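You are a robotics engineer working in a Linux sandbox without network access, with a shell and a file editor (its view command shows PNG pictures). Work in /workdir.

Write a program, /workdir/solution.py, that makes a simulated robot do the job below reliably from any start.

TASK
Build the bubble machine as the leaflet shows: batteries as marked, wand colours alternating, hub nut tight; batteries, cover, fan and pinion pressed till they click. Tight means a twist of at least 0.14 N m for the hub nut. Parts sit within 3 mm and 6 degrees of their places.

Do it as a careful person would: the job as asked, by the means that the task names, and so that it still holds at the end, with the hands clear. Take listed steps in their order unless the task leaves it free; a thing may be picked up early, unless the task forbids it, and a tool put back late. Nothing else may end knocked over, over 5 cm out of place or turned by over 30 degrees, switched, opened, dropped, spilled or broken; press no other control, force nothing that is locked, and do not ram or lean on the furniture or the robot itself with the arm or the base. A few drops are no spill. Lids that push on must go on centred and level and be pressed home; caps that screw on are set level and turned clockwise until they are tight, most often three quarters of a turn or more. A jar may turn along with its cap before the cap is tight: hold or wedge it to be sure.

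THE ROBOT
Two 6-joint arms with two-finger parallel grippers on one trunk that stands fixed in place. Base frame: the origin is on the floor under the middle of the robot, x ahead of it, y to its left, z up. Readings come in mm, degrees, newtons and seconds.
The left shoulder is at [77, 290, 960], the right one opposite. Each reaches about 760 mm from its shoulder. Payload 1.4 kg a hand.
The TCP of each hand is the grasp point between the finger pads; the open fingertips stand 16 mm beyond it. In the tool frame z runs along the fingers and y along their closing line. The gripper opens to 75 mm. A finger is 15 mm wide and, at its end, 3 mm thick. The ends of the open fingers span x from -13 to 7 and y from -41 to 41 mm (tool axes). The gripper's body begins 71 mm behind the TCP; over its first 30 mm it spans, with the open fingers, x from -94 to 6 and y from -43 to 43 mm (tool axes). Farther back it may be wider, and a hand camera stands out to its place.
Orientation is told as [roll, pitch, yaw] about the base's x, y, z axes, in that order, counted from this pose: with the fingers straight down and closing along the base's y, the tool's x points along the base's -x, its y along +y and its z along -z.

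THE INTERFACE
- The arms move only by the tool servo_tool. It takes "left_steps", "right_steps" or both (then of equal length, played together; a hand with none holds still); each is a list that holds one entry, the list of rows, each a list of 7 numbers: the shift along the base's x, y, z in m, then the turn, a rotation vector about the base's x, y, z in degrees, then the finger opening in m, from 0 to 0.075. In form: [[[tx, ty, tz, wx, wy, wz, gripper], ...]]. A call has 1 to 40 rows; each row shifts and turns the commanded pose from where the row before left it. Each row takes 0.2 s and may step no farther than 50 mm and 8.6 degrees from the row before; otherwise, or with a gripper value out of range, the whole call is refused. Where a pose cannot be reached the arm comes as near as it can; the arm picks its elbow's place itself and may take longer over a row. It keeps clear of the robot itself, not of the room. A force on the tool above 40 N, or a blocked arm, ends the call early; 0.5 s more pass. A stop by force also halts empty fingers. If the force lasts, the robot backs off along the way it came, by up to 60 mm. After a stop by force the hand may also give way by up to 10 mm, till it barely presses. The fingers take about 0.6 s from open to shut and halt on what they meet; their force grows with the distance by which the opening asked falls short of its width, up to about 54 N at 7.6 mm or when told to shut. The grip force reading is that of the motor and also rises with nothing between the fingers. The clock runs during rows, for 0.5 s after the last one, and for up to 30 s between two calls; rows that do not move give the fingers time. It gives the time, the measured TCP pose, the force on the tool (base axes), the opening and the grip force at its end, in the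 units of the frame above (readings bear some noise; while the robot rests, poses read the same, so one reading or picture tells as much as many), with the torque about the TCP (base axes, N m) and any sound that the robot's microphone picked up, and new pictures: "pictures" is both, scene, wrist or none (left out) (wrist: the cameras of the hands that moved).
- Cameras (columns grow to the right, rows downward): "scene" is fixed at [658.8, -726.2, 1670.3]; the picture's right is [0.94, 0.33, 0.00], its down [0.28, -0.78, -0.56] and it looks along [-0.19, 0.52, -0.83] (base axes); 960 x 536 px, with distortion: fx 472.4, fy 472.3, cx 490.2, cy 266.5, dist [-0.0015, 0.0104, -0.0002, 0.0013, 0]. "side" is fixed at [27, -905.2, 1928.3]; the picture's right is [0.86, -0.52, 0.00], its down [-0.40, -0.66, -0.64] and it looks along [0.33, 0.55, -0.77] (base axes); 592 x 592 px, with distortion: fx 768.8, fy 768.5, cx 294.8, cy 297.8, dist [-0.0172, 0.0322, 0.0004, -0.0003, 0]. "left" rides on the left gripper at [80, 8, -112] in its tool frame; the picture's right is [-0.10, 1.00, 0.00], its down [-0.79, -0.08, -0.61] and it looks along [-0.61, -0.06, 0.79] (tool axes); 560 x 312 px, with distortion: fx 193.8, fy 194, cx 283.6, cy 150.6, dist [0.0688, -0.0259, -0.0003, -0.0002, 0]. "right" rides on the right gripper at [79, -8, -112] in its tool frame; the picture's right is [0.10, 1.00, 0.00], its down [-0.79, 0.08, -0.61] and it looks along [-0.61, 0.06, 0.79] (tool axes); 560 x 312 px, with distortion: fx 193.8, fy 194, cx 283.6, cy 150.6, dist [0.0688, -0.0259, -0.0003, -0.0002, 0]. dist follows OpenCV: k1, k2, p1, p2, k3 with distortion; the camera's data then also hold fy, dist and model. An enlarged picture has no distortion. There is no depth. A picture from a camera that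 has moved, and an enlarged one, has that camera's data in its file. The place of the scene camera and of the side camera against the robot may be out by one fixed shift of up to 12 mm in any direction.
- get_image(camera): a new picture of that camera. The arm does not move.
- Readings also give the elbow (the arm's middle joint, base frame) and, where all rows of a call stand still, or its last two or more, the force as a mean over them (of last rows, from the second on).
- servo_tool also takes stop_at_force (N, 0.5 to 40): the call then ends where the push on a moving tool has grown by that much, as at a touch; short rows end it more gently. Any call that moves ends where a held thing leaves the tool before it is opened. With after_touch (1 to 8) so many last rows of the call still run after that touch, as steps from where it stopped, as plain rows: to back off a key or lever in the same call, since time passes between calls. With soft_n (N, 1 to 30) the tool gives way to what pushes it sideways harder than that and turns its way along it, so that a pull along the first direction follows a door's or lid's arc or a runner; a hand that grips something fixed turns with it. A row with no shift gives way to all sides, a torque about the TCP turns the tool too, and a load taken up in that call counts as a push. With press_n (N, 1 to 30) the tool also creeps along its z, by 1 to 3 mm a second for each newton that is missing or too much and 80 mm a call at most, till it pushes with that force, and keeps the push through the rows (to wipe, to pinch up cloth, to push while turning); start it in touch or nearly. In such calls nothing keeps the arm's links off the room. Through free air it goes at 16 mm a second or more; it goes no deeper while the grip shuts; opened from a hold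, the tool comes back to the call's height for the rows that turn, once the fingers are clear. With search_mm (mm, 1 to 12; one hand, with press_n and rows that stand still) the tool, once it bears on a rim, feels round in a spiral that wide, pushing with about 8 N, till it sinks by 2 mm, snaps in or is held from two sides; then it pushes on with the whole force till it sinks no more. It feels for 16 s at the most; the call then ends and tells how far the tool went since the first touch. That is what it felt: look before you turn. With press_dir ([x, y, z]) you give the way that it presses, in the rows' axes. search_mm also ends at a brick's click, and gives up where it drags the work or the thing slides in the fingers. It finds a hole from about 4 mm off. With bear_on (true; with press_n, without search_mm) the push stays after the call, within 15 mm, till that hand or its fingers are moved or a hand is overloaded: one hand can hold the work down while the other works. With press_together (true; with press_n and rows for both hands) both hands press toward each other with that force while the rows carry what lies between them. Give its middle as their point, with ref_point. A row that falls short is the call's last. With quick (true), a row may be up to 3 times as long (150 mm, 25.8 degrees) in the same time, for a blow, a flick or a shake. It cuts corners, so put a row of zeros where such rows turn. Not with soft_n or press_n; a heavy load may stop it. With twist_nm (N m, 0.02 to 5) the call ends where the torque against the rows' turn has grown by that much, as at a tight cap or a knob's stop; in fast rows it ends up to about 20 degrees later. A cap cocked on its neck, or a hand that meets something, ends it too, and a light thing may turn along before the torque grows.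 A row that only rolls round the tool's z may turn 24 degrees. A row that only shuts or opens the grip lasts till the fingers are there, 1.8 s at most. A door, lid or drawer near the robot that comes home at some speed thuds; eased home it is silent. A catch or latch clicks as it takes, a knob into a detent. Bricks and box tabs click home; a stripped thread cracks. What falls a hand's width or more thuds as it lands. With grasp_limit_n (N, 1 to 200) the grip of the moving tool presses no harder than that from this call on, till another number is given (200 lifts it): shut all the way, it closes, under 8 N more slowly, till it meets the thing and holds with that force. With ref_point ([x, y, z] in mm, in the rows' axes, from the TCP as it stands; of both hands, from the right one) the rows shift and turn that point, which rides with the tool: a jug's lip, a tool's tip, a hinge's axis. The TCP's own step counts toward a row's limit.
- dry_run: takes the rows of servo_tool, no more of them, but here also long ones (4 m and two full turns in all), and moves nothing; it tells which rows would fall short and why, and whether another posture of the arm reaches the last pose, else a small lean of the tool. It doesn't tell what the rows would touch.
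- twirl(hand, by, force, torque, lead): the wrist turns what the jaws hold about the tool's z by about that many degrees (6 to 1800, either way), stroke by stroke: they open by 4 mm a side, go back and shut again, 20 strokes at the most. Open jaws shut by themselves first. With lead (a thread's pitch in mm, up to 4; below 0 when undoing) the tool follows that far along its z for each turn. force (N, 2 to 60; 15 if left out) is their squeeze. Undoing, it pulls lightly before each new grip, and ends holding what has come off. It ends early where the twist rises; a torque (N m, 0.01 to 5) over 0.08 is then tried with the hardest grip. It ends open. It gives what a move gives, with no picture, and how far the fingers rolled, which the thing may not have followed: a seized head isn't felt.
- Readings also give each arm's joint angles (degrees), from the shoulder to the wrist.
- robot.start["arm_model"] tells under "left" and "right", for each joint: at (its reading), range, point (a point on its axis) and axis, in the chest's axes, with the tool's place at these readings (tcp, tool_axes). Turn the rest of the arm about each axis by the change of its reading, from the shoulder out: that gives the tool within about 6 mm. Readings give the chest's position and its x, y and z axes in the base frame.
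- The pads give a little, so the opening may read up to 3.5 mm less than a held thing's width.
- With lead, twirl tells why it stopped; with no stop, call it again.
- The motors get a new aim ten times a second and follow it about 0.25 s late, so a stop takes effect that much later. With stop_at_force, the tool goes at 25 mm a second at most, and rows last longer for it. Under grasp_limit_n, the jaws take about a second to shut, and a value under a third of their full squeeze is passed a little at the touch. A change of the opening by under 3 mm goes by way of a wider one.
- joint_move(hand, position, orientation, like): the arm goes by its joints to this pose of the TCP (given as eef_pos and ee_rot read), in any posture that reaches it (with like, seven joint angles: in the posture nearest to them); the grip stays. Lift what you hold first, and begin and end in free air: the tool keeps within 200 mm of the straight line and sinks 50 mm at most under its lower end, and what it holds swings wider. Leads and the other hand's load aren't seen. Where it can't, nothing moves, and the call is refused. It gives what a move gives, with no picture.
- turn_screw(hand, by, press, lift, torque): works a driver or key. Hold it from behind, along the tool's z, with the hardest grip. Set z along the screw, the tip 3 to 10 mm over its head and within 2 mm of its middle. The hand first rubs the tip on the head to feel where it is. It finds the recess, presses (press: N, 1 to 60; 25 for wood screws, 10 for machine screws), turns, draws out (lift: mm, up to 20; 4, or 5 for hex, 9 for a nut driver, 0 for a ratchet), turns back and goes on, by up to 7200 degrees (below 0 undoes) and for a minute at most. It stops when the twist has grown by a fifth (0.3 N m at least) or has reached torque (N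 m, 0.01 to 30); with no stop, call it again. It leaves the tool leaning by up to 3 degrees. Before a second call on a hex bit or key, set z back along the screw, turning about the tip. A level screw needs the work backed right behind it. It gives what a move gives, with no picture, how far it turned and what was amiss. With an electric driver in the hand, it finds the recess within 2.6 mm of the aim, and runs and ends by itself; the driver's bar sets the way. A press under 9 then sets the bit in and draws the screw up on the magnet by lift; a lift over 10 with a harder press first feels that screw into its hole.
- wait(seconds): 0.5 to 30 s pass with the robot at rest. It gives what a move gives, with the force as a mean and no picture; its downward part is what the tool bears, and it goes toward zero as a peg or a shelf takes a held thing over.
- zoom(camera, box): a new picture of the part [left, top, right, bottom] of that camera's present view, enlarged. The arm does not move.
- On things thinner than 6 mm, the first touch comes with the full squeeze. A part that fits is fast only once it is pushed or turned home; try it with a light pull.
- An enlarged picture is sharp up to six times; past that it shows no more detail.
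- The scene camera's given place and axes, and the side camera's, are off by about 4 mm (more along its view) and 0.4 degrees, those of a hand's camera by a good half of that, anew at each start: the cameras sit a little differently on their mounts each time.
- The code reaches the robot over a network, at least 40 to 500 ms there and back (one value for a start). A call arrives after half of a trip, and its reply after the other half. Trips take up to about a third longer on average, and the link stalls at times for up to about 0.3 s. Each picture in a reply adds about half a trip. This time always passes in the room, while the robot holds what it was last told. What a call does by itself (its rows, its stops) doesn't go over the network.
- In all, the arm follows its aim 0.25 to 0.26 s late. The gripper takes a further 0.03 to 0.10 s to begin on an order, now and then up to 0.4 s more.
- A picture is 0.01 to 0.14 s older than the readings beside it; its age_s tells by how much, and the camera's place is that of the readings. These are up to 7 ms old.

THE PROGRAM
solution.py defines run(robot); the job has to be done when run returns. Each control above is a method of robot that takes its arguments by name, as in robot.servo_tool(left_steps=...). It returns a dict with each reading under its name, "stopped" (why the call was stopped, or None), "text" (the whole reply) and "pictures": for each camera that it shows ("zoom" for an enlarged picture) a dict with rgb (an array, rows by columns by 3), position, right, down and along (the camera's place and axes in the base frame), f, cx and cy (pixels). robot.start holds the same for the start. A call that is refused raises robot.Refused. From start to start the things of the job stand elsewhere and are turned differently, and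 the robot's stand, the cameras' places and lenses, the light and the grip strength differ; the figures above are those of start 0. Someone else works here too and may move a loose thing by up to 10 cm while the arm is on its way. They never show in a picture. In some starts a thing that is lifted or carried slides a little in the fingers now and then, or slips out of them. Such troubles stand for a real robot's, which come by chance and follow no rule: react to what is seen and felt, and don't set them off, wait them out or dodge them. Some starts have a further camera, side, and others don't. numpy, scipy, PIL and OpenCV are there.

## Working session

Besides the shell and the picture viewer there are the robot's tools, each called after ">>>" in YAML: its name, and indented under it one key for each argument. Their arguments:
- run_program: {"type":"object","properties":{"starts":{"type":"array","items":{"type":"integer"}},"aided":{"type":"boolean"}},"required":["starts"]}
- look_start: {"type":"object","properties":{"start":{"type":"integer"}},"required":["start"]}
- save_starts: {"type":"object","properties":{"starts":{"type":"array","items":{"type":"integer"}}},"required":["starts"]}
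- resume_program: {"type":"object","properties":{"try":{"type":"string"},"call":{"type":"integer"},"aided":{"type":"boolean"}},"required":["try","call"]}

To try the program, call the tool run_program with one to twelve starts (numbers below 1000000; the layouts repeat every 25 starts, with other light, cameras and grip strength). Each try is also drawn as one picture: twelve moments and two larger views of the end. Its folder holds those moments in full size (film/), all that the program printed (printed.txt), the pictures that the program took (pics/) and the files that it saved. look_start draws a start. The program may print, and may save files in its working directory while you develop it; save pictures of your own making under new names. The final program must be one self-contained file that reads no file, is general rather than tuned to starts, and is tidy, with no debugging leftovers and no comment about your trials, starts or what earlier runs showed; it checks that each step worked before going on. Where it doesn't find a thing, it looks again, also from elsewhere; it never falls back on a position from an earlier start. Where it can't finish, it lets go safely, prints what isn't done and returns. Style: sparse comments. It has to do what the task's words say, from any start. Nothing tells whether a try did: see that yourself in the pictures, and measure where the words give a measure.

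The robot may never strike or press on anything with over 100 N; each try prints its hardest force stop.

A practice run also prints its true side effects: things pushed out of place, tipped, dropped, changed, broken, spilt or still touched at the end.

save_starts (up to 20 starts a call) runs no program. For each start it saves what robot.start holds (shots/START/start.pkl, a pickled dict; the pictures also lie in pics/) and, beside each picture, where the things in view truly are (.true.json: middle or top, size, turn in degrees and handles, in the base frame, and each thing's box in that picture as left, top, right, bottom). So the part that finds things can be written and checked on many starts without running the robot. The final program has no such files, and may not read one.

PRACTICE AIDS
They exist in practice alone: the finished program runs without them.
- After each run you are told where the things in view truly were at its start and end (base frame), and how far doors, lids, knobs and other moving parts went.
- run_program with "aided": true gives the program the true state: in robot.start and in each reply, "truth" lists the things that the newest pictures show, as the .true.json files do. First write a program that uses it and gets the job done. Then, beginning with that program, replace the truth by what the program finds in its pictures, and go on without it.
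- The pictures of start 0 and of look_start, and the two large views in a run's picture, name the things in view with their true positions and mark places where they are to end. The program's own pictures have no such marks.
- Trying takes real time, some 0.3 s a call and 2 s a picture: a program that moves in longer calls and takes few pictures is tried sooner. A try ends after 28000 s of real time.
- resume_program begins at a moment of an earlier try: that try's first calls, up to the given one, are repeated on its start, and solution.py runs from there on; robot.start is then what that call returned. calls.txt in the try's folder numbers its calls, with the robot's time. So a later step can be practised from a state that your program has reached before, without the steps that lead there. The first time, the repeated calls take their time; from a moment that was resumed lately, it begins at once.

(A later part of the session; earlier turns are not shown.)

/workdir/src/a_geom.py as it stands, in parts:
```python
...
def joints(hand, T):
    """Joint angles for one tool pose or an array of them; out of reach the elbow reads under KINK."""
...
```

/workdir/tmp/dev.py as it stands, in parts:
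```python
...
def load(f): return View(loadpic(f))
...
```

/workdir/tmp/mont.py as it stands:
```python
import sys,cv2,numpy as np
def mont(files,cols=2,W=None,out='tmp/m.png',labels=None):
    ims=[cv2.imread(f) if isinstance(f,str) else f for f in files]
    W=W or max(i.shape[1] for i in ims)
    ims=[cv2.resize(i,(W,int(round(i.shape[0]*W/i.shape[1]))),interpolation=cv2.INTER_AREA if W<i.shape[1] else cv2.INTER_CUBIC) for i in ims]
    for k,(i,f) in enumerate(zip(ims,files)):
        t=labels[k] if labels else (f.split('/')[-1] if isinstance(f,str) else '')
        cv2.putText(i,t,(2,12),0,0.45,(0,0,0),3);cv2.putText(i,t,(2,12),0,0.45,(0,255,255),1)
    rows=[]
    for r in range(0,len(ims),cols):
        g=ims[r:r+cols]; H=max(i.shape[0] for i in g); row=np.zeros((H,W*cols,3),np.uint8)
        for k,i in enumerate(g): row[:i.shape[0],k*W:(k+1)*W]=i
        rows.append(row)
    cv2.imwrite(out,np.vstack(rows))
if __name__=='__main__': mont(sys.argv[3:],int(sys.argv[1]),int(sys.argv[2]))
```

```bash
cd /workdir; cat src/a_geom.py src/b_shape.py src/c_parts.py src/d_vision.py
```

```text
"""Builds the bubble machine. Lengths are in mm, angles in degrees, poses are 4x4 matrices."""
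import itertools

import cv2
import numpy as np
from scipy.optimize import linear_sum_assignment
from scipy.spatial.transform import Rotation

TABLE = 740.0
HANDS = ("left", "right")
UP = np.array([0.0, 0.0, 1.0])
norm = np.linalg.norm


# ---------------------------------------------------------------- geometry

def turn(axis, angle):
    a = np.radians(np.asarray(angle, float))
    i, j = (axis + 1) % 3, (axis + 2) % 3
    T = np.zeros(a.shape + (4, 4))
    T[..., axis, axis] = T[..., 3, 3] = 1
    T[..., i, i] = T[..., j, j] = np.cos(a)
    T[..., j, i] = np.sin(a)
    T[..., i, j] = -np.sin(a)
    return T


def rx(angle):
    return turn(0, angle)


def ry(angle):
    return turn(1, angle)


def rz(angle):
    return turn(2, angle)


def shift(x=0.0, y=0.0, z=0.0):
    T = np.eye(4)
    T[:3, 3] = x, y, z
    return T


def inv(T):
    return np.linalg.inv(T)


def pos(T):
    return T[..., :3, 3]


def carry(T, points):
    return np.asarray(points, float) @ T[:3, :3].T + T[:3, 3]


def unit(v):
    return v / np.maximum(norm(v, axis=-1, keepdims=True), 1e-9)


def wrap(angle, period=360.0):
    return (angle + period / 2) % period - period / 2


def heading(v):
    return np.degrees(np.arctan2(v[..., 1], v[..., 0]))


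def yaw_of(T):
    return heading(T[..., :3, 0])


def tilt_of(T):
    return np.degrees(np.arccos(np.clip(T[2, 2], -1, 1)))


def motion(d):
    T = shift(*d[:3])
    T[:3, :3] = Rotation.from_rotvec(d[3:], degrees=True).as_matrix()
    return T


def gap(A, B):
    """The shift and the rotation vector, in base axes, that lead from pose A to pose B."""
    return np.r_[pos(B) - pos(A), Rotation.from_matrix(B[:3, :3] @ A[:3, :3].T).as_rotvec(degrees=True)]


def moved(T, d):
    out = motion(d) @ T
    out[:3, 3] = pos(T) + d[:3]
    return out


def upright(T):
    return shift(*pos(T)) @ rz(yaw_of(T))


# ---------------------------------------------------------------- the arms' kinematics

DOWN = np.diag([-1.0, 1.0, -1.0, 1.0])
SHOULDER = {"left": np.array([60.0, 300.0, 960.0]), "right": np.array([60.0, -300.0, 960.0])}
UPPER, FORE, KINK = 264.0, np.hypot(245, 60), np.degrees(np.arctan2(60, 245))
WRIST = np.array([-44.0, 0.0, -166.3])


def forward(hand, q):
    return (shift(*SHOULDER[hand]) @ rz(q[0]) @ shift(20) @ ry(q[1]) @ shift(z=UPPER) @ ry(q[2] - 90)
            @ shift(245, 0, 60) @ ry(q[3] - 90) @ shift(z=-74) @ rx(q[4]) @ rz(q[5]) @ DOWN @ shift(*-WRIST))


def joints(hand, T):
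    """Joint angles for one tool pose or an array of them; out of reach the elbow reads under KINK."""
    w = pos(T) + T[..., :3, :3] @ WRIST - SHOULDER[hand]
    swing = heading(w)
    M = rz(-swing) @ T @ DOWN
    pitch = np.arctan2(M[..., 0, 2], M[..., 2, 2])
    x = np.hypot(w[..., 0], w[..., 1]) - 20 + 74 * np.sin(pitch)
    z = w[..., 2] + 74 * np.cos(pitch)
    d = np.hypot(x, z)
    bend = np.arccos(np.clip((d * d - UPPER ** 2 - FORE ** 2) / (2 * UPPER * FORE), -1, 1))
    raised = np.arccos(np.clip((d * d + UPPER ** 2 - FORE ** 2) / (2 * UPPER * d), -1, 1))
    shoulder = np.degrees(np.arctan2(x, z) - raised)
    elbow = np.degrees(bend) + KINK - np.maximum(d - UPPER - FORE, 0)
    return np.stack([swing, shoulder, elbow, np.degrees(pitch) + 180 - shoulder - elbow,
                     -np.degrees(np.arcsin(np.clip(M[..., 1, 2], -1, 1))),
                     np.degrees(np.arctan2(M[..., 1, 0], M[..., 1, 1]))], -1)


def slack(q):
    """How many degrees the tightest joint is from its end."""
    low = np.array([-100, -60, KINK + 2, -88, -88, -118])
    high = np.array([100, 118, 165, 88, 88, 118])
    return np.minimum(q - low, high - q).min(-1)


def tool(point, yaw, lean=0.0, roll=0.0):
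    """A tool pose whose fingers lean from straight down toward the heading yaw."""
    return shift(*point) @ rz(yaw) @ ry(-np.asarray(lean)) @ rx(roll) @ DOWN


# ---------------------------------------------------------------- shapes

class Shape:
    """Upright tubes and boxes that hide and collide, with the edges that a picture shows of them."""

    def __init__(self, pitch=1.37):
        self.pitch = pitch
        self.tubes = np.zeros((0, 6))
        self.boxes = np.zeros((0, 2, 3))
        self.creases = np.zeros((0, 6))
        self.rounds = np.zeros((0, 10))

    def _along(self, a, b):
        a, b = np.array(a, float), np.array(b, float)
        n = max(1, int(norm(b - a) / self.pitch + 0.5))
        return np.c_[a + np.outer((np.arange(n) + 0.5) / n, b - a), np.tile(unit(b - a), (n, 1))]

    def line(self, *corners):
        for a, b in zip(corners, corners[1:]):
            self.creases = np.vstack([self.creases, self._along(a, b)])
        return self

    def circle(self, r, z, x=0.0, y=0.0):
        n = int(2 * np.pi * r / self.pitch + 0.5)
        a = np.arange(n) * 2 * np.pi / n
        rows = np.c_[x + r * np.cos(a), y + r * np.sin(a), np.full(n, z), -np.sin(a), np.cos(a), np.zeros(n)]
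        self.creases = np.vstack([self.creases, rows])
        return self

    def rod(self, a, b, r, facing=(0, 0, 0)):
        """The outline of a round bar or, with facing, of a rounded edge."""
        rows = self._along(a, b)
        self.rounds = np.vstack([self.rounds, np.c_[rows, np.tile([r, *facing], (len(rows), 1))]])
        return self

    def solid(self, r, z0, z1, x=0.0, y=0.0, bore=0.0):
        self.tubes = np.vstack([self.tubes, [x, y, r, bore, z0, z1]])
        return self

    def tube(self, r, z0, z1, x=0.0, y=0.0, bore=0.0):
        self.solid(r, z0, z1, x, y, bore).rod((x, y, z0), (x, y, z1), r)
        for radius, z in itertools.product((r, bore) if bore else (r,), (z0, z1)):
            self.circle(radius, z, x, y)
        return self

    def box(self, low, high, rounded=0.0):
        ends = np.array([low, high], float)
        inward = np.array([[1.0], [-1.0]])
        self.boxes = np.concatenate([self.boxes, [ends + 0.3 * rounded * inward]])
        ends = ends + rounded * inward
        for k, i, j in itertools.product(range(3), (0, 1), (0, 1)):
            corner = np.roll([0, i, j], k)
            a = ends[corner, range(3)]
            b = np.where(np.arange(3) == k, ends[1], a)
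            if rounded:
                self.rod(a, b, rounded, np.roll([0, 2 * i - 1, 2 * j - 1], k))
            else:
                self.line(a, b)
        return self

    def edges(self, eye):
        centre, along, r, facing = np.split(self.rounds, [3, 6, 7], 1)
        sight = eye - centre
        sight -= along * (sight * along).sum(1, keepdims=True)
        near = np.minimum(r / np.maximum(norm(sight, axis=1, keepdims=True), 1e-6), 1)
        rows = [self.creases]
        for side in (1, -1):
            out = unit(sight) * near + side * np.cross(along, unit(sight)) * np.sqrt(1 - near ** 2)
            shown = ~facing.any(1) | ((out * facing).sum(1) >= 1)
            rows.append(np.c_[centre + r * out, along][shown])
        rows = np.vstack(rows)
        return rows[:, :3], rows[:, 3:]

    def hides(self, points, eye, grow=-0.12):
        ray = eye - points
        ray[np.abs(ray) < 1e-6] = 1e-6
        hidden = np.zeros(len(points), bool)
        for low, high in self.boxes:
            a, b = (low - grow - points) / ray, (high + grow - points) / ray
            hidden |= np.maximum(np.minimum(a, b).max(1), 0) < np.minimum(np.maximum(a, b).min(1), 1)
        flat = (ray[:, :2] ** 2).sum(1)
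        for x, y, r, bore, z0, z1 in self.tubes:
            offset = points[:, :2] - (x, y)
            middle = -(offset * ray[:, :2]).sum(1) / flat
            miss = (offset ** 2).sum(1) - middle ** 2 * flat
            half = np.sqrt(np.maximum((r + grow) ** 2 - miss, 0) / flat)
            hollow = np.sqrt(np.maximum(max(bore - grow, 0) ** 2 * (bore > 0) - miss, 0) / flat)
            a, b = (z0 - grow - points[:, 2]) / ray[:, 2], (z1 + grow - points[:, 2]) / ray[:, 2]
            enter = np.maximum(np.maximum(np.minimum(a, b), middle - half), 0)
            leave = np.minimum(np.minimum(np.maximum(a, b), middle + half), 1)
            hidden |= (enter < leave) & ((enter < middle - hollow) | (leave > middle + hollow))
        return hidden

    def distance(self, points):
        best = np.full(points.shape[:-1], 1e3)
        for low, high in self.boxes:
            d = np.maximum(low - points, points - high)
            best = np.minimum(best, norm(np.maximum(d, 0), axis=-1) + np.minimum(d.max(-1), 0))
        for x, y, r, bore, z0, z1 in self.tubes:
            out = np.hypot(points[..., 0] - x, points[..., 1] - y)
            a = np.maximum(out - r, bore - out) if bore else out - r
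            b = np.maximum(z0 - points[..., 2], points[..., 2] - z1)
            best = np.minimum(best, np.hypot(np.maximum(a, 0), np.maximum(b, 0)) + np.minimum(np.maximum(a, b), 0))
        return best


# ---------------------------------------------------------------- the kit

DECK = 14.0


def base_shape():
    s = Shape().box((-62, -102, -DECK), (76, 168, 0), 4.0)
    s.tube(27.5, 0, 6, 0, 62, 24.5).tube(30, 0, 6, 0, -62, 27.1).tube(15.5, 0, 9, 0, -62, 12.5)
    s.tube(17.5, 0, 9, 49.45, 25.2, 14.5)
    s.tube(10, 0, 26).tube(4, 26, 82.5).tube(7, 0, 26, 43).tube(3, 26, 45.2, 43)
    for side in (-1, 1):
        s.box((-23, 126.75 + side * 27.55, 0), (23, 129.25 + side * 27.55, 15.3))
        s.box((side * 13 - 3.1, 101.7, 0), (side * 13 + 3.1, 154.3, 0.6))
        for x, y in itertools.product((side * 4, side * 22), (109, 147)):
            s.box((x - 1.2, y - 1.9, 0), (x + 1.2, y + 1.9, 8.6))
    for y, across, along in ((149.4, 1.05, 5.5), (106.7, 1.05, 5.5), (106.7, 5.5, 1.05)):
        s.line(*[(-37 + i * across, y + j * along, 0) for i, j in ((-1, -1), (1, -1), (1, 1), (-1, 1), (-1, -1))])
    return s


BASE = base_shape()
# ---------------------------------------------------------------- pictures

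class View:
    """A picture with its camera. T is the camera's pose; blind marks pixels that the robot covers."""

    def __init__(self, picture):
        self.rgb = np.ascontiguousarray(picture["rgb"])
        self.size = np.array(self.rgb.shape[1::-1])
        self.f = np.array([picture["f"], picture.get("fy", picture["f"])], float)
        self.c = np.array([picture["cx"], picture["cy"]], float)
        self.dist = np.array(picture.get("dist", np.zeros(5)), float)
        self.T = shift(*picture["position"])
        axes = np.array([picture["right"], picture["down"], picture["along"]], float).T
        self.T[:3, :3] = Rotation.from_matrix(axes).as_matrix()
        self.blind = np.zeros(self.rgb.shape[:2], np.uint8)
        self._tensor = None

    def project(self, points):
        local = carry(inv(self.T), points)
        depth = np.maximum(local[..., 2], 1.0)
        x, y = local[..., 0] / depth, local[..., 1] / depth
        k1, k2, p1, p2, _ = self.dist
        r2 = np.minimum(x * x + y * y, 3.0)
        gain = 1 + k1 * r2 + k2 * r2 * r2
        return np.stack([x * gain + 2 * p1 * x * y + p2 * (r2 + 2 * x * x),
                         y * gain + 2 * p2 * x * y + p1 * (r2 + 2 * y * y)], -1) * self.f + self.c

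    def on_plane(self, pixels, z):
        K = np.array([[self.f[0], 0, self.c[0]], [0, self.f[1], self.c[1]], [0, 0, 1]])
        flat = cv2.undistortPoints(np.array(pixels, float).reshape(-1, 1, 2), K, self.dist)[:, 0]
        rays = np.c_[flat, np.ones(len(flat))] @ self.T[:3, :3].T
        return pos(self.T) + rays * ((z - self.T[2, 3]) / np.minimum(rays[:, 2], -1e-3))[:, None]

    def scale(self, points):
        """Pixels per mm at these points."""
        return self.f[0] / np.maximum((points - pos(self.T)) @ self.T[:3, 2], 20.0)

    def shows(self, pixels, border=3):
        inside = ((pixels >= border) & (pixels <= self.size - 1 - border)).all(-1)
        at = np.clip(pixels + 0.5, 0, self.size - 1).astype(int)
        return inside & (self.blind[at[..., 1], at[..., 0]] == 0)

    def tensor(self):
        """Products of the colour gradients, in units of the picture's grain."""
        if self._tensor is None:
            mix = np.float32([[0.3, 0.5, 0.2], [0.9, -0.9, 0], [-0.35, -0.35, 0.7]])
            image = cv2.transform(np.sqrt(cv2.GaussianBlur(self.rgb.astype(np.float32), (0, 0), 0.9) + 25), mix)
            gx, gy = cv2.Scharr(image, -1, 1, 0, scale=1 / 32), cv2.Scharr(image, -1, 0, 1, scale=1 / 32)
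            tensor = np.dstack([(gx * gx).sum(2), (gx * gy).sum(2), (gy * gy).sum(2)])
            self._tensor = tensor / np.float32(np.percentile((tensor[..., 0] + tensor[..., 2])[::3, ::3], 40) + 4e-4)
        return self._tensor


def response(tensor, nx, ny):
    """How clearly, from 0 to 1, an edge runs across the normal (nx, ny), and its raw strength."""
    across = tensor[..., 0] * nx * nx + 2 * tensor[..., 1] * nx * ny + tensor[..., 2] * ny * ny
    along = tensor[..., 0] + tensor[..., 2] - across
    return across / (across + 8 * along + 9), np.sqrt(np.maximum(across, 0))


def outline(view, bodies, blockers=(), spacing=2.5, clip=True):
    """Points and tangents of the edges of bodies, pairs of a shape and its pose, that the view shows."""
    eye = pos(view.T)
    points, tangents = [], []
    for shape, T in bodies:
        p, t = shape.edges(carry(inv(T), eye))
        p, t = carry(T, p), t @ T[:3, :3].T
        pixels = view.project(p)
        length = np.minimum(norm(view.project(p + t * shape.pitch) - pixels, axis=1) / spacing, 1)
        keep = (np.diff(np.floor(np.cumsum(length)), prepend=0) > 0) & ((p - eye) @ view.T[:3, 2] > 25)
        if clip:
            keep &= view.shows(pixels)
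        points.append(p[keep])
        tangents.append(t[keep])
    points, tangents = np.vstack(points), np.vstack(tangents)
    for group, grow in ((bodies, -0.12), (blockers, 1.0)):
        for shape, T in group:
            back = inv(T)
            keep = ~shape.hides(carry(back, points), carry(back, eye), grow)
            points, tangents = points[keep], tangents[keep]
    return points, tangents


def trace(view, points, tangents):
    pixels = view.project(points)
    along = unit(view.project(points + 0.2 * tangents) - pixels)
    return pixels, np.c_[-along[:, 1], along[:, 0]]


def nearest_edges(tensor, pixels, normals, width):
    """For each pixel, the offset along its normal to the likeliest edge and how clear that edge is."""
    reach = int(np.clip(2.2 * width.max() + 1.5, 3, 30))
    steps = np.arange(-reach, reach + 1)
    at = (pixels[:, None] + steps[:, None] * normals[:, None]).astype(np.float32)
    along = (normals[:, None, ::-1] * [1, -1]).astype(np.float32)
    profile = sum(cv2.remap(tensor, at + k * along, None, cv2.INTER_LINEAR) for k in (-1, 0, 1)) / 3
    clear, strength = response(profile, normals[:, :1], normals[:, 1:])
    before, here, after = strength[:, :-2], strength[:, 1:-1], strength[:, 2:]
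    offset = steps[1:-1] + np.clip(0.5 * (after - before) / np.maximum(2 * here - before - after, 1e-6), -0.5, 0.5)
    clear = clear[:, 1:-1] * (here >= before) * (here > after)
    best = (clear * here ** 0.25 * np.exp(-0.5 * (offset / width[:, None]) ** 2)).argmax(1)
    rows = np.arange(len(pixels))
    return offset[rows, best], clear[rows, best]


class Fit:
    """Moves rigid bodies onto the edges in pictures; sigma tells how freely, in the axes of frame."""

    def __init__(self, views, bodies, frame, sigma, blockers=(), tensors=None):
        self.views, self.bodies, self.frame, self.blockers = views, bodies, frame, blockers
        self.tensors = tensors or [view.tensor() for view in views]
        self.prior = np.diag(1 / np.maximum(np.array(sigma, float), 1e-3) ** 2)
        self.d = np.zeros(6)
        self.information = self.prior
        self.score, self.count = 0.0, 0

    def change(self, d=None):
        return self.frame @ motion(self.d if d is None else d) @ inv(self.frame)

    def placed(self, d=None):
        change = self.change(d)
        return [(shape, change @ T) for shape, T in self.bodies]

    def _slopes(self, view, points, pixels, normals):
        axes = self.frame[:3, :3].T
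        pull = np.stack([((view.project(points + 0.05 * e) - pixels) * normals).sum(1) for e in np.eye(3)], 1) / 0.05
        lever = points - carry(self.frame, self.d[:3])
        return np.c_[pull @ axes.T, np.radians(np.cross(lever, pull) @ axes.T)]

    def _solve(self, slopes, offsets, weights):
        self.information = self.prior + slopes.T @ (slopes * weights[:, None])
        self.d = self.d + np.linalg.solve(self.information, slopes.T @ (offsets * weights) - self.prior @ self.d)

    def refine(self, widths=(2.0, 1.3, 0.8, 0.5, 0.35)):
        """Widths, in mm, narrow the band in which edges are looked for."""
        for width in widths:
            back = inv(self.change())
            outlines = [outline(view, self.placed(), self.blockers) for view in self.views]
            for _ in range(2):
                step, rows = self.change() @ back, []
                for view, tensor, (points, tangents) in zip(self.views, self.tensors, outlines):
                    if len(points) < 4:
                        continue
                    points = carry(step, points)
                    pixels, normals = trace(view, points, tangents @ step[:3, :3].T)
                    scale = view.scale(points)
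                    band = np.hypot(width * scale, 0.7)
                    offsets, clear = nearest_edges(tensor, pixels, normals, band)
                    match = clear * np.exp(-0.5 * (offsets / band) ** 2)
                    weights = match / (6 * (0.3 ** 2 + (0.15 * scale) ** 2))
                    rows.append(np.c_[self._slopes(view, points, pixels, normals), offsets, weights, match])
                if not rows:
                    self.score, self.count = 0.0, 0
                    return self
                rows = np.vstack(rows)
                self._solve(rows[:, :6], rows[:, 6], rows[:, 7])
                self.score, self.count = rows[:, 8].sum() / (len(rows) + 8), len(rows)
        return self

    def search(self, radius, starts=(np.zeros(6),), keep=3, cell=1.0, widths=(1.3, 0.8, 0.5, 0.35)):
        """Slides each start over radius pixels of the first view, on cells of that many pixels."""
        view = self.views[0]
        traces = []
        for d in starts:
            points, tangents = outline(view, self.placed(d), self.blockers, spacing=2.5 * cell, clip=False)
            pixels, normals = trace(view, points, tangents)
            near = ((pixels > -0.3 * radius) & (pixels < view.size + 0.3 * radius)).all(1)
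            thin = np.flatnonzero(near)[::1 + near.sum() // 350]
            if len(thin) > 8:
                traces.append((np.array(d, float), points[thin], pixels[thin], normals[thin]))
        if not traces:
            return self
        reach = int(radius / cell) + 1
        everywhere = np.vstack([t[2] for t in traces])
        corner = everywhere.min(0) - (reach + 2) * cell
        size = ((everywhere.max(0) - corner) / cell).astype(int) + reach + 4
        tensor = cv2.GaussianBlur(self.tensors[0] * (view.blind == 0)[..., None], (0, 0), 0.5 * cell)
        tensor = cv2.warpAffine(tensor, np.c_[np.eye(2) * cell, corner], tuple(int(n) for n in size),
                                flags=cv2.INTER_LINEAR | cv2.WARP_INVERSE_MAP)
        maps = [response(tensor, float(np.cos(a)), float(np.sin(a)))[0] for a in np.arange(12) * np.pi / 12]
        peaks = []
        for d, points, pixels, normals in traces:
            total = np.zeros((2 * reach + 1,) * 2, np.float32)
            bins = np.round(heading(normals) / 15).astype(int) % 12
            for k, (u, v) in zip(bins, np.round((pixels - corner) / cell).astype(int)):
                total += maps[k][v - reach:v + reach + 1, u - reach:u + reach + 1]
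            for _ in range(keep):
                _, top, _, at = cv2.minMaxLoc(total)
                peaks.append((top / len(bins), d, points, pixels + (np.array(at) - reach) * cell, normals))
                cv2.circle(total, at, 3, 0, -1)
        results = []
        for _, d, points, goal, normals in sorted(peaks, key=lambda peak: -peak[0])[:keep]:
            self.d = d
            home = carry(inv(self.change()), points)
            for _ in range(3):
                points = carry(self.change(), home)
                pixels = view.project(points)
                self._solve(self._slopes(view, points, pixels, normals), ((goal - pixels) * normals).sum(1),
                            np.full(len(points), 4 / (cell ** 2 * len(points))))
            self.refine(widths)
            unlikely = 0.002 * self.d @ self.prior @ self.d
            results.append((self.score - unlikely, self.score, self.count, self.d, self.information))
        _, self.score, self.count, self.d, self.information = max(results, key=lambda result: result[0])
        return self
```

```bash
cd /workdir; cat tmp/dev.py exp/base.py exp/e4.py tmp/cal1.py tmp/cal2.py
```

```text
import glob,json,pickle,sys,time,os
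sys.path.insert(0,'/workdir/tmp')
for _f in sorted(glob.glob('/workdir/src/[a-y]_*.py')): exec(compile(open(_f).read(),_f,'exec'))
from mont import mont
np.set_printoptions(precision=2,suppress=True,linewidth=170)
def loadpic(f):
    f=f[:-4] if f.endswith('.png') else f
    c=json.load(open(f+'.json')); c['rgb']=cv2.imread(f+'.png')[:,:,::-1]; return c
def load(f): return View(loadpic(f))
def draw(view,bodies,blockers=(),k=2,crop=None,col=(0,0,255)):
    im=cv2.resize(view.rgb[:,:,::-1],None,fx=k,fy=k,interpolation=cv2.INTER_CUBIC)
    b=cv2.resize(view.blind,None,fx=k,fy=k,interpolation=cv2.INTER_NEAREST)
    cv2.drawContours(im,cv2.findContours(b,cv2.RETR_LIST,cv2.CHAIN_APPROX_NONE)[0],-1,(255,128,0),1)
    if not bodies: return im
    p,t=outline(view,bodies,blockers); u=(view.project(p)+.5)*k-.5
    for x,y in u: cv2.circle(im,(int(x*16),int(y*16)),12,col,-1,cv2.LINE_AA,4)
    if crop and len(u):
        c=(u.min(0)+u.max(0))/2; r=int((u.max(0)-u.min(0)).max()/2*crop)+4
        im=cv2.getRectSubPix(im,(2*r,2*r),(float(c[0]),float(c[1])))
    return im
def shapefit(make,par,obs,fixed=(),its=(1.5,1.0,0.7,0.5,0.4,0.35,0.35),psig=3.0):
    """obs: list of dict(views,T,frame,sigma)"""
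    names=[n for n in par if n not in fixed]; p0=dict(par)
    fits=[Fit(o['views'],[(make(par),o['T'])],o.get('frame',o['T']),o['sigma']) for o in obs]
    for f,o in zip(fits,obs): f.d=o.get('d',np.zeros(6)).copy()
    for w in its:
        S=make(par); Sp=[make({**par,n:par[n]+1e-4}) for n in names]
        H=np.eye(len(names))/psig**2; g=-np.array([par[n]-p0[n] for n in names])/psig**2
        for f,o in zip(fits,obs):
            f.bodies=[(S,o['T'])]; f.refine((w,)); T=f.placed()[0][1]; rows=[]
            for v in f.views:
                eye=carry(inv(T),pos(v.T)); p,t=S.edges(eye); P=carry(T,p)
                keep=v.shows(v.project(P))&~S.hides(p,eye)
                if keep.sum()<5: continue
                P=P[keep];px,nr=trace(v,P,t[keep]@T[:3,:3].T); sc=v.scale(P); band=np.hypot(w*sc,.7)
                off,cl=nearest_edges(v.tensor(),px,nr,band); wt=cl*np.exp(-.5*(off/band)**2)/(6*(.09+(.15*sc)**2))
                J=[]
                for s2 in Sp:
                    p2=s2.edges(eye)[0]
                    J.append(((v.project(carry(T,p2[keep]))-px)*nr).sum(1)/1e-4 if len(p2)==len(p) else np.zeros(len(px)))
                rows.append(np.c_[f._slopes(v,P,px,nr),np.array(J).T,off,wt])
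            if not rows: continue
            rows=np.vstack(rows);A=rows[:,:-2];N=A.T@(A*rows[:,-1:]);b=A.T@(rows[:,-2]*rows[:,-1]);N[:6,:6]+=f.prior;b[:6]-=f.prior@f.d
            X=N[6:,:6]@inv(N[:6,:6]);H+=N[6:,6:]-X@N[:6,6:];g+=b[6:]-X@b[:6]
        dp=np.linalg.solve(H,g)
        for n,x in zip(names,dp): par[n]+=x
    S=make(par)
    for f,o in zip(fits,obs): f.bodies=[(S,o['T'])]; f.refine((.5,.35))
    print(' '.join(f'{n}={par[n]:.2f}({s:.2f})' for n,s in zip(names,np.sqrt(np.diag(inv(H))))),'scores',np.array([f.score for f in fits]))
    return fits
if os.path.exists('/workdir/tmp/m.png'): os.remove('/workdir/tmp/m.png')
def piclist(run): return [f for f in sorted(glob.glob(run+'/pics/*.png'),key=lambda f:int(os.path.basename(f).split('_')[0])) if '/000_' not in f]
import numpy as np, cv2, json, pickle, time
from scipy.spatial.transform import Rotation as Rot
R0=np.diag([-1.,1,-1])
def rpy2R(e): return Rot.from_euler('xyz',e,degrees=True).as_matrix()@R0
def R2rpy(R): return Rot.from_matrix(R@R0).as_euler('xyz',degrees=True)
class Bot:
    def __init__(s,robot):
        s.r=robot; s.st=dict(robot.start); s.log=[]; s.n=0
        s.cmd={h:s.pose(h) for h in ('left','right')}; s.g={'left':75.,'right':75.}
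    def pose(s,h): return np.array(s.st[h+'_eef_pos'],float),rpy2R(s.st[h+'_ee_rot'])
    def call(s,name,tag='',**k):
        t=time.time()
        r=getattr(s.r,name)(**k); s.n+=1
        s.st.update({a:b for a,b in r.items() if a!='pictures'})
        e={a:b for a,b in r.items() if a!='pictures'}
        e['pictures']={c:{a:b for a,b in p.items() if a!='rgb'} for c,p in (r.get('pictures') or {}).items()}
        s.log.append(dict(n=s.n,name=name,tag=tag,args=k,reply=e,cmd={h:(v[0].copy(),v[1].copy()) for h,v in s.cmd.items()},st={a:b for a,b in s.st.items() if a not in('pictures','text','truth')},wall=time.time()-t))
        return r
    def save(s): pickle.dump(s.log,open('log.pkl','wb'))
    def go(s,h,p=None,R=None,g=None,step=30,still=1,tag='',**k):
        p0,Ra=s.cmd[h]; p=p0 if p is None else np.array(p,float); R=Ra if R is None else R
        if g is not None: s.g[h]=g
        w=Rot.from_matrix(R@Ra.T).as_rotvec(degrees=True)
        n=max(1,int(np.ceil(np.linalg.norm(p-p0)/step)),int(np.ceil(np.linalg.norm(w)/7)))
        rows=[[*((p-p0)/n/1000),*(w/n),s.g[h]/1000]]*n+[[0,0,0,0,0,0,s.g[h]/1000]]*still
        s.cmd[h]=(p,R)
        for i in range(0,len(rows),40):
            r=s.call('servo_tool',tag=tag,**{h+'_steps':[[list(map(float,x)) for x in rows[i:i+40]]]},**k)
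        return r
    def show(s,h,tag=''):
        p,R=s.pose(h); c,Rc=s.cmd[h]
        print(s.n,tag,'t',s.st['t'],'cmd',np.round(c,1),'err',np.round(p-c,1),np.round(Rot.from_matrix(R@Rc.T).as_rotvec(degrees=True),1),'F',s.st[h+'_ft_force'],'M',s.st[h+'_moment'],'w',s.st[h+'_width'],s.st[h+'_grip_force'],s.st['stopped'])
def proj(c,P):
    R=np.array([c['right'],c['down'],c['along']]); X=(np.atleast_2d(P)-c['position'])@R.T
    K=np.array([[c['f'],0,c['cx']],[0,c.get('fy',c['f']),c['cy']],[0,0,1.]])
    return cv2.projectPoints(X.astype(float),np.zeros(3),np.zeros(3),K,np.array(c.get('dist',np.zeros(5)),float))[0][:,0]
def backp(c,uv,z):
    R=np.array([c['right'],c['down'],c['along']])
    K=np.array([[c['f'],0,c['cx']],[0,c.get('fy',c['f']),c['cy']],[0,0,1.]])
    n=cv2.undistortPoints(np.array(uv,float).reshape(-1,1,2),K,np.array(c.get('dist',np.zeros(5)),float))[:,0]
    d=np.c_[n,np.ones(len(n))]@R; o=np.array(c['position'])
    return o+d*((z-o[2])/d[:,2])[:,None]
def rx(a): a=np.radians(a);c,s=np.cos(a),np.sin(a);return np.array([[1,0,0],[0,c,-s],[0,s,c]])
def ry(a): a=np.radians(a);c,s=np.cos(a),np.sin(a);return np.array([[c,0,s],[0,1,0],[-s,0,c]])
def rz(a): a=np.radians(a);c,s=np.cos(a),np.sin(a);return np.array([[c,-s,0],[s,c,0],[0,0,1]])
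SH={'left':np.array([60,300,960.]),'right':np.array([60,-300,960.])}
def canon(h,q):
    s=1 if h=='right' else -1
    return np.array([s*q[0],q[1],q[3],q[4],-s*(q[5]-90),-s*q[6]])
def fk(h,q):
    A=rz(q[0]);ph=q[1]+q[2]+q[3]-180
    W=SH[h]+A@(np.array([20,0,0])+ry(q[1])@[0,0,264]+ry(q[1]+q[2]-90)@[245,0,60]+ry(ph)@[0,0,-74])
    R=A@ry(ph)@rx(q[4])@rz(q[5])@R0
    return W+R@[44,0,166.3],R
def ik(h,p,R):
    W=p-R@[44,0,166.3]-SH[h];t1=np.degrees(np.arctan2(W[1],W[0]));M=rz(-t1)@R@R0
    t5=-np.degrees(np.arcsin(M[1,2]));ph=np.degrees(np.arctan2(M[0,2],M[2,2]));t6=np.degrees(np.arctan2(M[1,0],M[1,1]))
    J=rz(-t1)@W+ry(ph)@[0,0,74]-[20,0,0];d=np.hypot(J[0],J[2]);L=np.hypot(245,60)
    if d>264+L: return None
    e=np.degrees(np.arccos((d*d-264**2-L*L)/(2*264*L)))
    q2=np.degrees(np.arctan2(J[0],J[2])-np.arccos((d*d+264**2-L*L)/(2*264*d)));q3=e+np.degrees(np.arctan2(60,245))
    q=np.array([t1,q2,q3,ph+180-q2-q3,t5,t6])
    return q if abs(q[3])<87 and abs(q[4])<86 and abs(q[5])<116 and q[2]<172 and q[2]>22 else None
def ori(yaw,lean,roll=0): return rz(yaw)@ry(-lean)@rx(roll)@R0
def zoomat(b,cam,c,P,mm):
    u=proj(c,P)[0]; H,W=c['rgb'].shape[:2]; d=(np.array(P)-c['position'])@c['along']
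    hh=max(H/12,mm/2*c['f']/d); hw=hh*W/H
    x=int(np.clip(u[0]-hw,0,W-2*hw)); y=int(np.clip(u[1]-hh,0,H-2*hh))
    return b.call('zoom',camera=cam,box=[x,y,int(x+2*hw),int(y+2*hh)],tag=(cam,list(P)))
def run(robot):
    b=Bot(robot); rng=np.random.default_rng(0)
    B=np.array([532,-56]) if robot.start['left_eef_pos'][2]>980 else np.array([511,-133])
    try:
        b.go('right',[230,-460,980],ori(-40,0))
        for h in ('left','right'):
            n=0;last=None
            while n<22:
                p=np.array([rng.uniform(300,600),B[1]+(1 if h=='left' else -1)*rng.uniform(0,260)+30,rng.uniform(875,930)])
                az=np.degrees(np.arctan2(B[1]+30-p[1],B[0]+60-p[0]));yaw=az+rng.uniform(-35,35);lean=rng.uniform(-15,30)
                R=ori(yaw,lean,rng.uniform(-8,8));p0,Ra=b.cmd[h];w=Rot.from_matrix(R@Ra.T).as_rotvec()
                qs=[ik(h,p0+(p-p0)*t,Rot.from_rotvec(w*t).as_matrix()@Ra) for t in np.linspace(.05,1,20)]
                if any(q is None for q in qs): continue
                b.go(h,p,R,pictures='wrist',tag='cal');n+=1
            p=np.array([B[0]-70,B[1]+(110 if h=='left' else -50),885]);R=ori(-30 if h=='left' else 25,22)
            b.go(h,[330,SH[h][1]*.7,930],ori(0,15));r=b.go(h,p,R,pictures='wrist',tag='small')
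            for d in [(0,3,0)]*3+[(0,-3,0)]*3+[(3,0,0)]*2+[(-3,0,0)]*2+[(0,0,-4)]*2+[(0,0,4)]*2:
                r=b.go(h,b.cmd[h][0]+d,pictures='wrist',tag='small')
            P,Q=b.pose(h);c=r['pictures'][h]
            for y in (-39,39): zoomat(b,h,c,P+Q@[0,y,10],10)
            for g in (30,0):
                r=b.go(h,g=g,still=2,pictures='wrist',tag='small');zoomat(b,h,r['pictures'][h],P+Q@[0,0,10],10);b.show(h)
            if h=='right':
                b.go(h,[400,-330,930],ori(5,0,0));b.go(h,R=ori(30,0,-50));b.show(h);P,Q=b.pose(h)
                zoomat(b,'scene',robot.start['pictures']['scene'],P+Q@[0,0,-70],10)
                zoomat(b,'scene',robot.start['pictures']['scene'],P+Q@[0,0,-140],400)
            b.go(h,[230,460 if h=='left' else -460,980],ori(40 if h=='left' else -40,0),g=75)
    finally: b.save()
exec(open('tmp/dev.py').read())
def fingers(view,T,w):
    for s in (-1,1):
        pts=[(x,s*(w/2+y),z) for x,z,t in [(-6,16,3),(2,16,3),(7,-71,28),(-60,-45,20),(-94,-71,28)] for y in (0,t)]
        cv2.fillConvexPoly(view.blind,cv2.convexHull(view.project(carry(T,pts)).astype(np.int32)),1)
    cv2.fillConvexPoly(view.blind,cv2.convexHull(view.project(carry(T,list(itertools.product((6,-94),(-45,45),(-68,-125))))).astype(np.int32)),1)
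    view.blind=cv2.dilate(view.blind,np.ones((7,7),np.uint8))
out={};ims=[]
for run,B in (('runs/006_start0',(531,-56)),('runs/006_start18',(511,-133))):
    L=[e for e in pickle.load(open(run+'/log.pkl','rb')) if e['reply']['pictures']];PL=piclist(run)
    for e,f in zip(L,PL):
        if e['name']=='zoom':continue
        h=list(e['reply']['pictures'])[0];st=e['st'];v=load(f)
        T=shift(*st[h+'_eef_pos']);T[:3,:3]=Rotation.from_euler('xyz',st[h+'_ee_rot'],degrees=True).as_matrix();T=T@DOWN
        fingers(v,T,st[h+'_width']);fr=v.T.copy();fr[:3,3]=pos(T)
        F=Fit([v],[(BASE,shift(*B,754))],fr,[10,10,10,4,4,4]).search(25,[np.array([0,0,z,0,0,r]) for z in(-8,0,8) for r in (-4,-2,0,2,4)],keep=4,widths=(3,2,1.3,1.3,.8,.5,.35)).refine()
        Tt=inv(F.change())@T
        out.setdefault((run,h),[]).append(dict(tag=e['tag'],T=T,Tt=Tt,cam=v.T,camt=inv(F.change())@v.T,score=F.score,info=F.information,frame=fr,cmd=e['cmd'][h]))
        if e['n']%9==0: ims.append(draw(v,F.placed()))
pickle.dump(out,open('tmp/cal.pkl','wb'))
for k,l in out.items(): print(k,np.array([x['score'] for x in l[:24]]))
mont(ims[:6],3,560)
exec(open('tmp/dev.py').read())
from scipy.optimize import least_squares
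out=pickle.load(open('tmp/cal.pkl','rb'))
def frames(h,q):
    A=shift(*SHOULDER[h])@rz(q[0]);B=A@shift(20)@ry(q[1]);C=B@shift(z=264)@ry(q[2]-90);D=C@shift(245,0,60)@ry(q[3]-90);E=D@shift(z=-74)@rx(q[4]);F=E@rz(q[5])
    return A,B,C,D,E,F
def torque(h,q):
    Fr=frames(h,q);M=[(1,1.47,(0,0,132)),(2,.98,(120,0,54)),(3,.47,(50,0,-60)),(4,.4,(0,0,-5)),(5,.75,(0,0,-80))]
    ax=[2,1,1,1,0,2]
    return np.array([sum(np.cross(carry(Fr[k],c)-pos(Fr[j]),[0,0,-9.81e-3*m])@Fr[j][:3,ax[j]] for k,m,c in M if k>=j) for j in range(6)])
for (run,h),l in out.items():
    l=[x for x in l if x['score']>.25]
    for x in l: x['q']=joints(h,x['T']);x['tau']=torque(h,x['q'])
    for mode in (0,1,2):
        sig=np.r_[[4]*6,4,4,4,.3,.3,.3,3,3,2,.3,[1e-4 if mode<1 else 2]*6,[1e-4 if mode<2 else .05]*6]
        def res(p):
            r=[]
            for x in l:
                q=x['q'];C=forward(h,q+p[:6]+p[16:22]*x['tau']+p[22:28]*(q-[0,50,70,50,0,0]))@inv(forward(h,q))@x['cam']@motion(p[6:12]);C=shift(*p[12:15])@shift(520,-100)@rz(p[15])@shift(-520,100)@C
                M=inv(x['cam'])@x['T'];r.append(gap(C@M,x['camt']@M))
            return np.array(r)
        s=least_squares(lambda p:np.r_[(res(p*sig)/[.3,.3,.3,.1,.1,.1]).ravel(),p],np.zeros(28),loss='soft_l1');p=s.x*sig;r=res(p)
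        print(run[-7:],h,mode,'rms',np.sqrt((r**2).mean(0)),'off',p[:6],'mount',p[6:12],'base',p[12:16],'c',p[17:21],p[22:]*100 if mode==2 else '')
        if mode==1 and h=='right' and '18' in run: print(np.c_[r,[x['tau'][1:5] for x in l]][10:])
```

```bash
cd /workdir; cat > tmp/cal3.py <<'E'
exec(open('tmp/dev.py').read())
np.set_printoptions(precision=1)
out=pickle.load(open('tmp/cal.pkl','rb'))
for (run,h),l in out.items():
    if '18' not in run: continue
    print(run,h)
    l=[x for x in l[:23] if x['score']>.35]
    rows=[]
    for x in l:
        q=joints(h,x['T']);g=gap(x['T'],x['Tt'])
        rows.append(np.r_[q,g,x['score']*10])
    rows=np.array(rows);print(rows[np.argsort(rows[:,1])])
E
python3 tmp/cal3.py
```

```text
runs/006_start18 left
[[-26.6   5.4 113.7  41.   -6.9 -22.1  -9.1  11.5  11.6  -0.1   2.4   5.    3.6]
 [-35.6  13.5 105.4  51.8 -15.6 -33.7  -3.8   3.7  -3.5   1.5   0.3   4.9   4.2]
 [-25.3  15.8  99.2  58.   -4.5  -0.3  -6.8   2.6   6.9   1.3   0.4   5.5   4.7]
 [-44.4  31.2  86.6  61.4  10.2  34.6  -1.5  -6.4  -0.9   0.8  -1.3   5.    4. ]
 [-24.6  35.5  68.7  69.8  -9.4 -46.5  -5.1   2.2  -2.7   0.8   0.3   5.    3.8]
 [-27.8  35.5  80.2  59.4   4.3  -8.   -4.6  -1.3  -8.2  -0.4  -2.1   4.4   5.1]
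 [-42.3  35.7  80.5  48.4  -2.2 -14.3  -4.5   0.4  -3.1   0.3   0.1   5.4   4.1]
 [-28.3  37.3  71.   69.8   5.6 -48.8  -5.4   0.9  -4.9  -0.1  -1.1   4.9   4.1]
 [-23.7  38.3  72.   50.5 -11.5 -10.5  -6.   -0.5  -2.7   0.1   1.    5.    4. ]
 [-47.7  40.8  72.   70.9   1.2  39.    1.8  -3.4  -4.    0.9  -1.9   5.1   3.7]
 [-40.3  41.7  69.2  46.8   4.3  10.4  -3.   -0.3  -5.2  -0.9  -0.2   5.2   3.9]
 [-22.   41.7  71.7  45.7  -7.9 -38.2  -7.    0.2  -5.   -0.4   1.    5.2   5.1]
 [-52.   43.8  57.8  70.5   2.9  56.3   2.   -2.4  -3.    0.6  -0.5   5.1   3.9]
 [-28.2  45.7  60.3  79.8   2.5 -23.5  -1.3   4.6  -6.1  -0.1  -1.7   4.3   4.1]
 [-14.4  46.9  63.6  44.7 -17.  -45.8  -6.8   0.3  -3.8  -0.5   2.    4.9   4.6]
 [-19.7  49.2  50.   57.  -11.7 -33.6  -7.8  -0.2  -3.3  -0.4   1.2   5.    4.4]
 [-33.5  51.1  41.3  79.5  -3.4 -53.2  -6.2   5.2  -4.8   0.4  -0.7   5.4   3.8]
 [-37.7  54.7  47.4  56.3  -7.2 -34.   -6.1   3.6  -5.8  -0.    0.6   5.4   4.1]
 [-23.   57.7  38.4  75.   -0.7 -56.6  -7.2   2.9  -1.4   0.2  -0.3   5.1   3.7]
 [-22.2  61.5  33.4  84.1  -4.  -27.2  -6.9  -0.2   0.    2.1  -1.    5.2   6.1]]
runs/006_start18 right
[[  2.7  -4.5 121.6  43.2  21.   43.3  -4.8   1.2   5.4   1.4  -4.8  -1.8   4.8]
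 [ -7.3  -4.4 126.8  35.6  15.2  47.9  -3.9  -4.2   8.    0.9  -5.   -1.4   4.6]
 [ -0.4  -3.4 125.1  32.5  12.1  18.8  -4.4   2.    6.5   1.3  -5.5  -1.7   4.9]
 [  6.5   8.2 110.4  61.   -3.7  25.   -5.6   2.4   8.    1.1  -4.4  -2.9   4.6]
 [ 27.2  15.6 102.4  59.7  -3.4  20.4  -4.9   9.5  -5.7   3.4  -4.3  -2.5   5.2]
 [ 15.2  18.8  98.9  64.7  -8.3  30.3  -4.7   6.7  -4.9   2.2  -5.3  -2.7   4.3]
 [ 13.6  18.9 108.8  25.3  -1.1   8.   -3.6   3.2   3.5   2.8  -5.1  -1.7   5. ]
 [ 17.2  20.4 102.9  35.9   2.8   7.1  -4.4   6.    1.1   3.   -5.   -1.8   5.1]
 [ 12.   21.9  97.9  66.6  -9.5  47.3  -4.3   5.6  -3.8   1.8  -4.8  -2.5   4.2]
 [ -9.4  23.   89.1  61.7  10.1  44.   -0.9 -12.4  13.9  -0.5  -3.4  -2.4   4.7]
 [  1.4  26.4  92.4  50.8   0.1  29.3  -3.2   1.1  -0.2   1.2  -5.6  -2.1   4.9]
 [ 33.5  27.7  90.7  64.3   4.7   0.9  -4.4  11.6  -8.    3.2  -4.1  -2.8   5.2]
 [  6.4  28.   92.1  59.6  16.1  71.2  -4.1   0.3  -2.2   1.2  -5.   -2.4   5.1]
 [  4.6  31.6  82.6  62.7  -5.2  56.2  -5.   -1.7  -2.1   1.8  -5.4  -2.5   4.3]
 [ 18.5  33.3  74.5  61.2  -1.8 -13.6  -2.4   5.8  -2.8   3.   -5.3  -2.3   4.7]
 [ 10.7  39.4  67.5  56.3   5.6  30.2  -4.7   0.4   0.9   2.1  -5.1  -2.3   5.2]
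 [  5.6  39.8  63.8  79.9  -6.   46.4  -4.3   0.9  -3.6   1.7  -5.1  -2.3   4.2]
 [  9.5  42.9  62.1  70.7   3.6  59.1  -5.9   0.2  -2.9   1.9  -5.1  -2.4   4.6]
 [ -1.1  43.7  57.7  74.3   9.9  66.8  -4.1  -2.7  -1.1   1.   -4.8  -2.3   4.8]
 [  4.6  44.2  65.   71.3   4.1  74.9  -6.2  -0.8  -1.9   1.1  -5.5  -2.4   4.5]
 [ 20.8  45.1  59.1  71.   -4.1 -36.8  -2.    5.8  -4.3   2.9  -5.4  -2.5   4.8]
 [ 19.3  46.7  48.7  78.5  -3.3 -19.3  -4.    8.3  -5.1   2.7  -5.5  -2.3   4.9]
 [ 18.1  51.6  49.8  74.7  -0.3  47.4  -0.6   3.7   0.2   3.3  -6.1  -2.7   5.1]]
```

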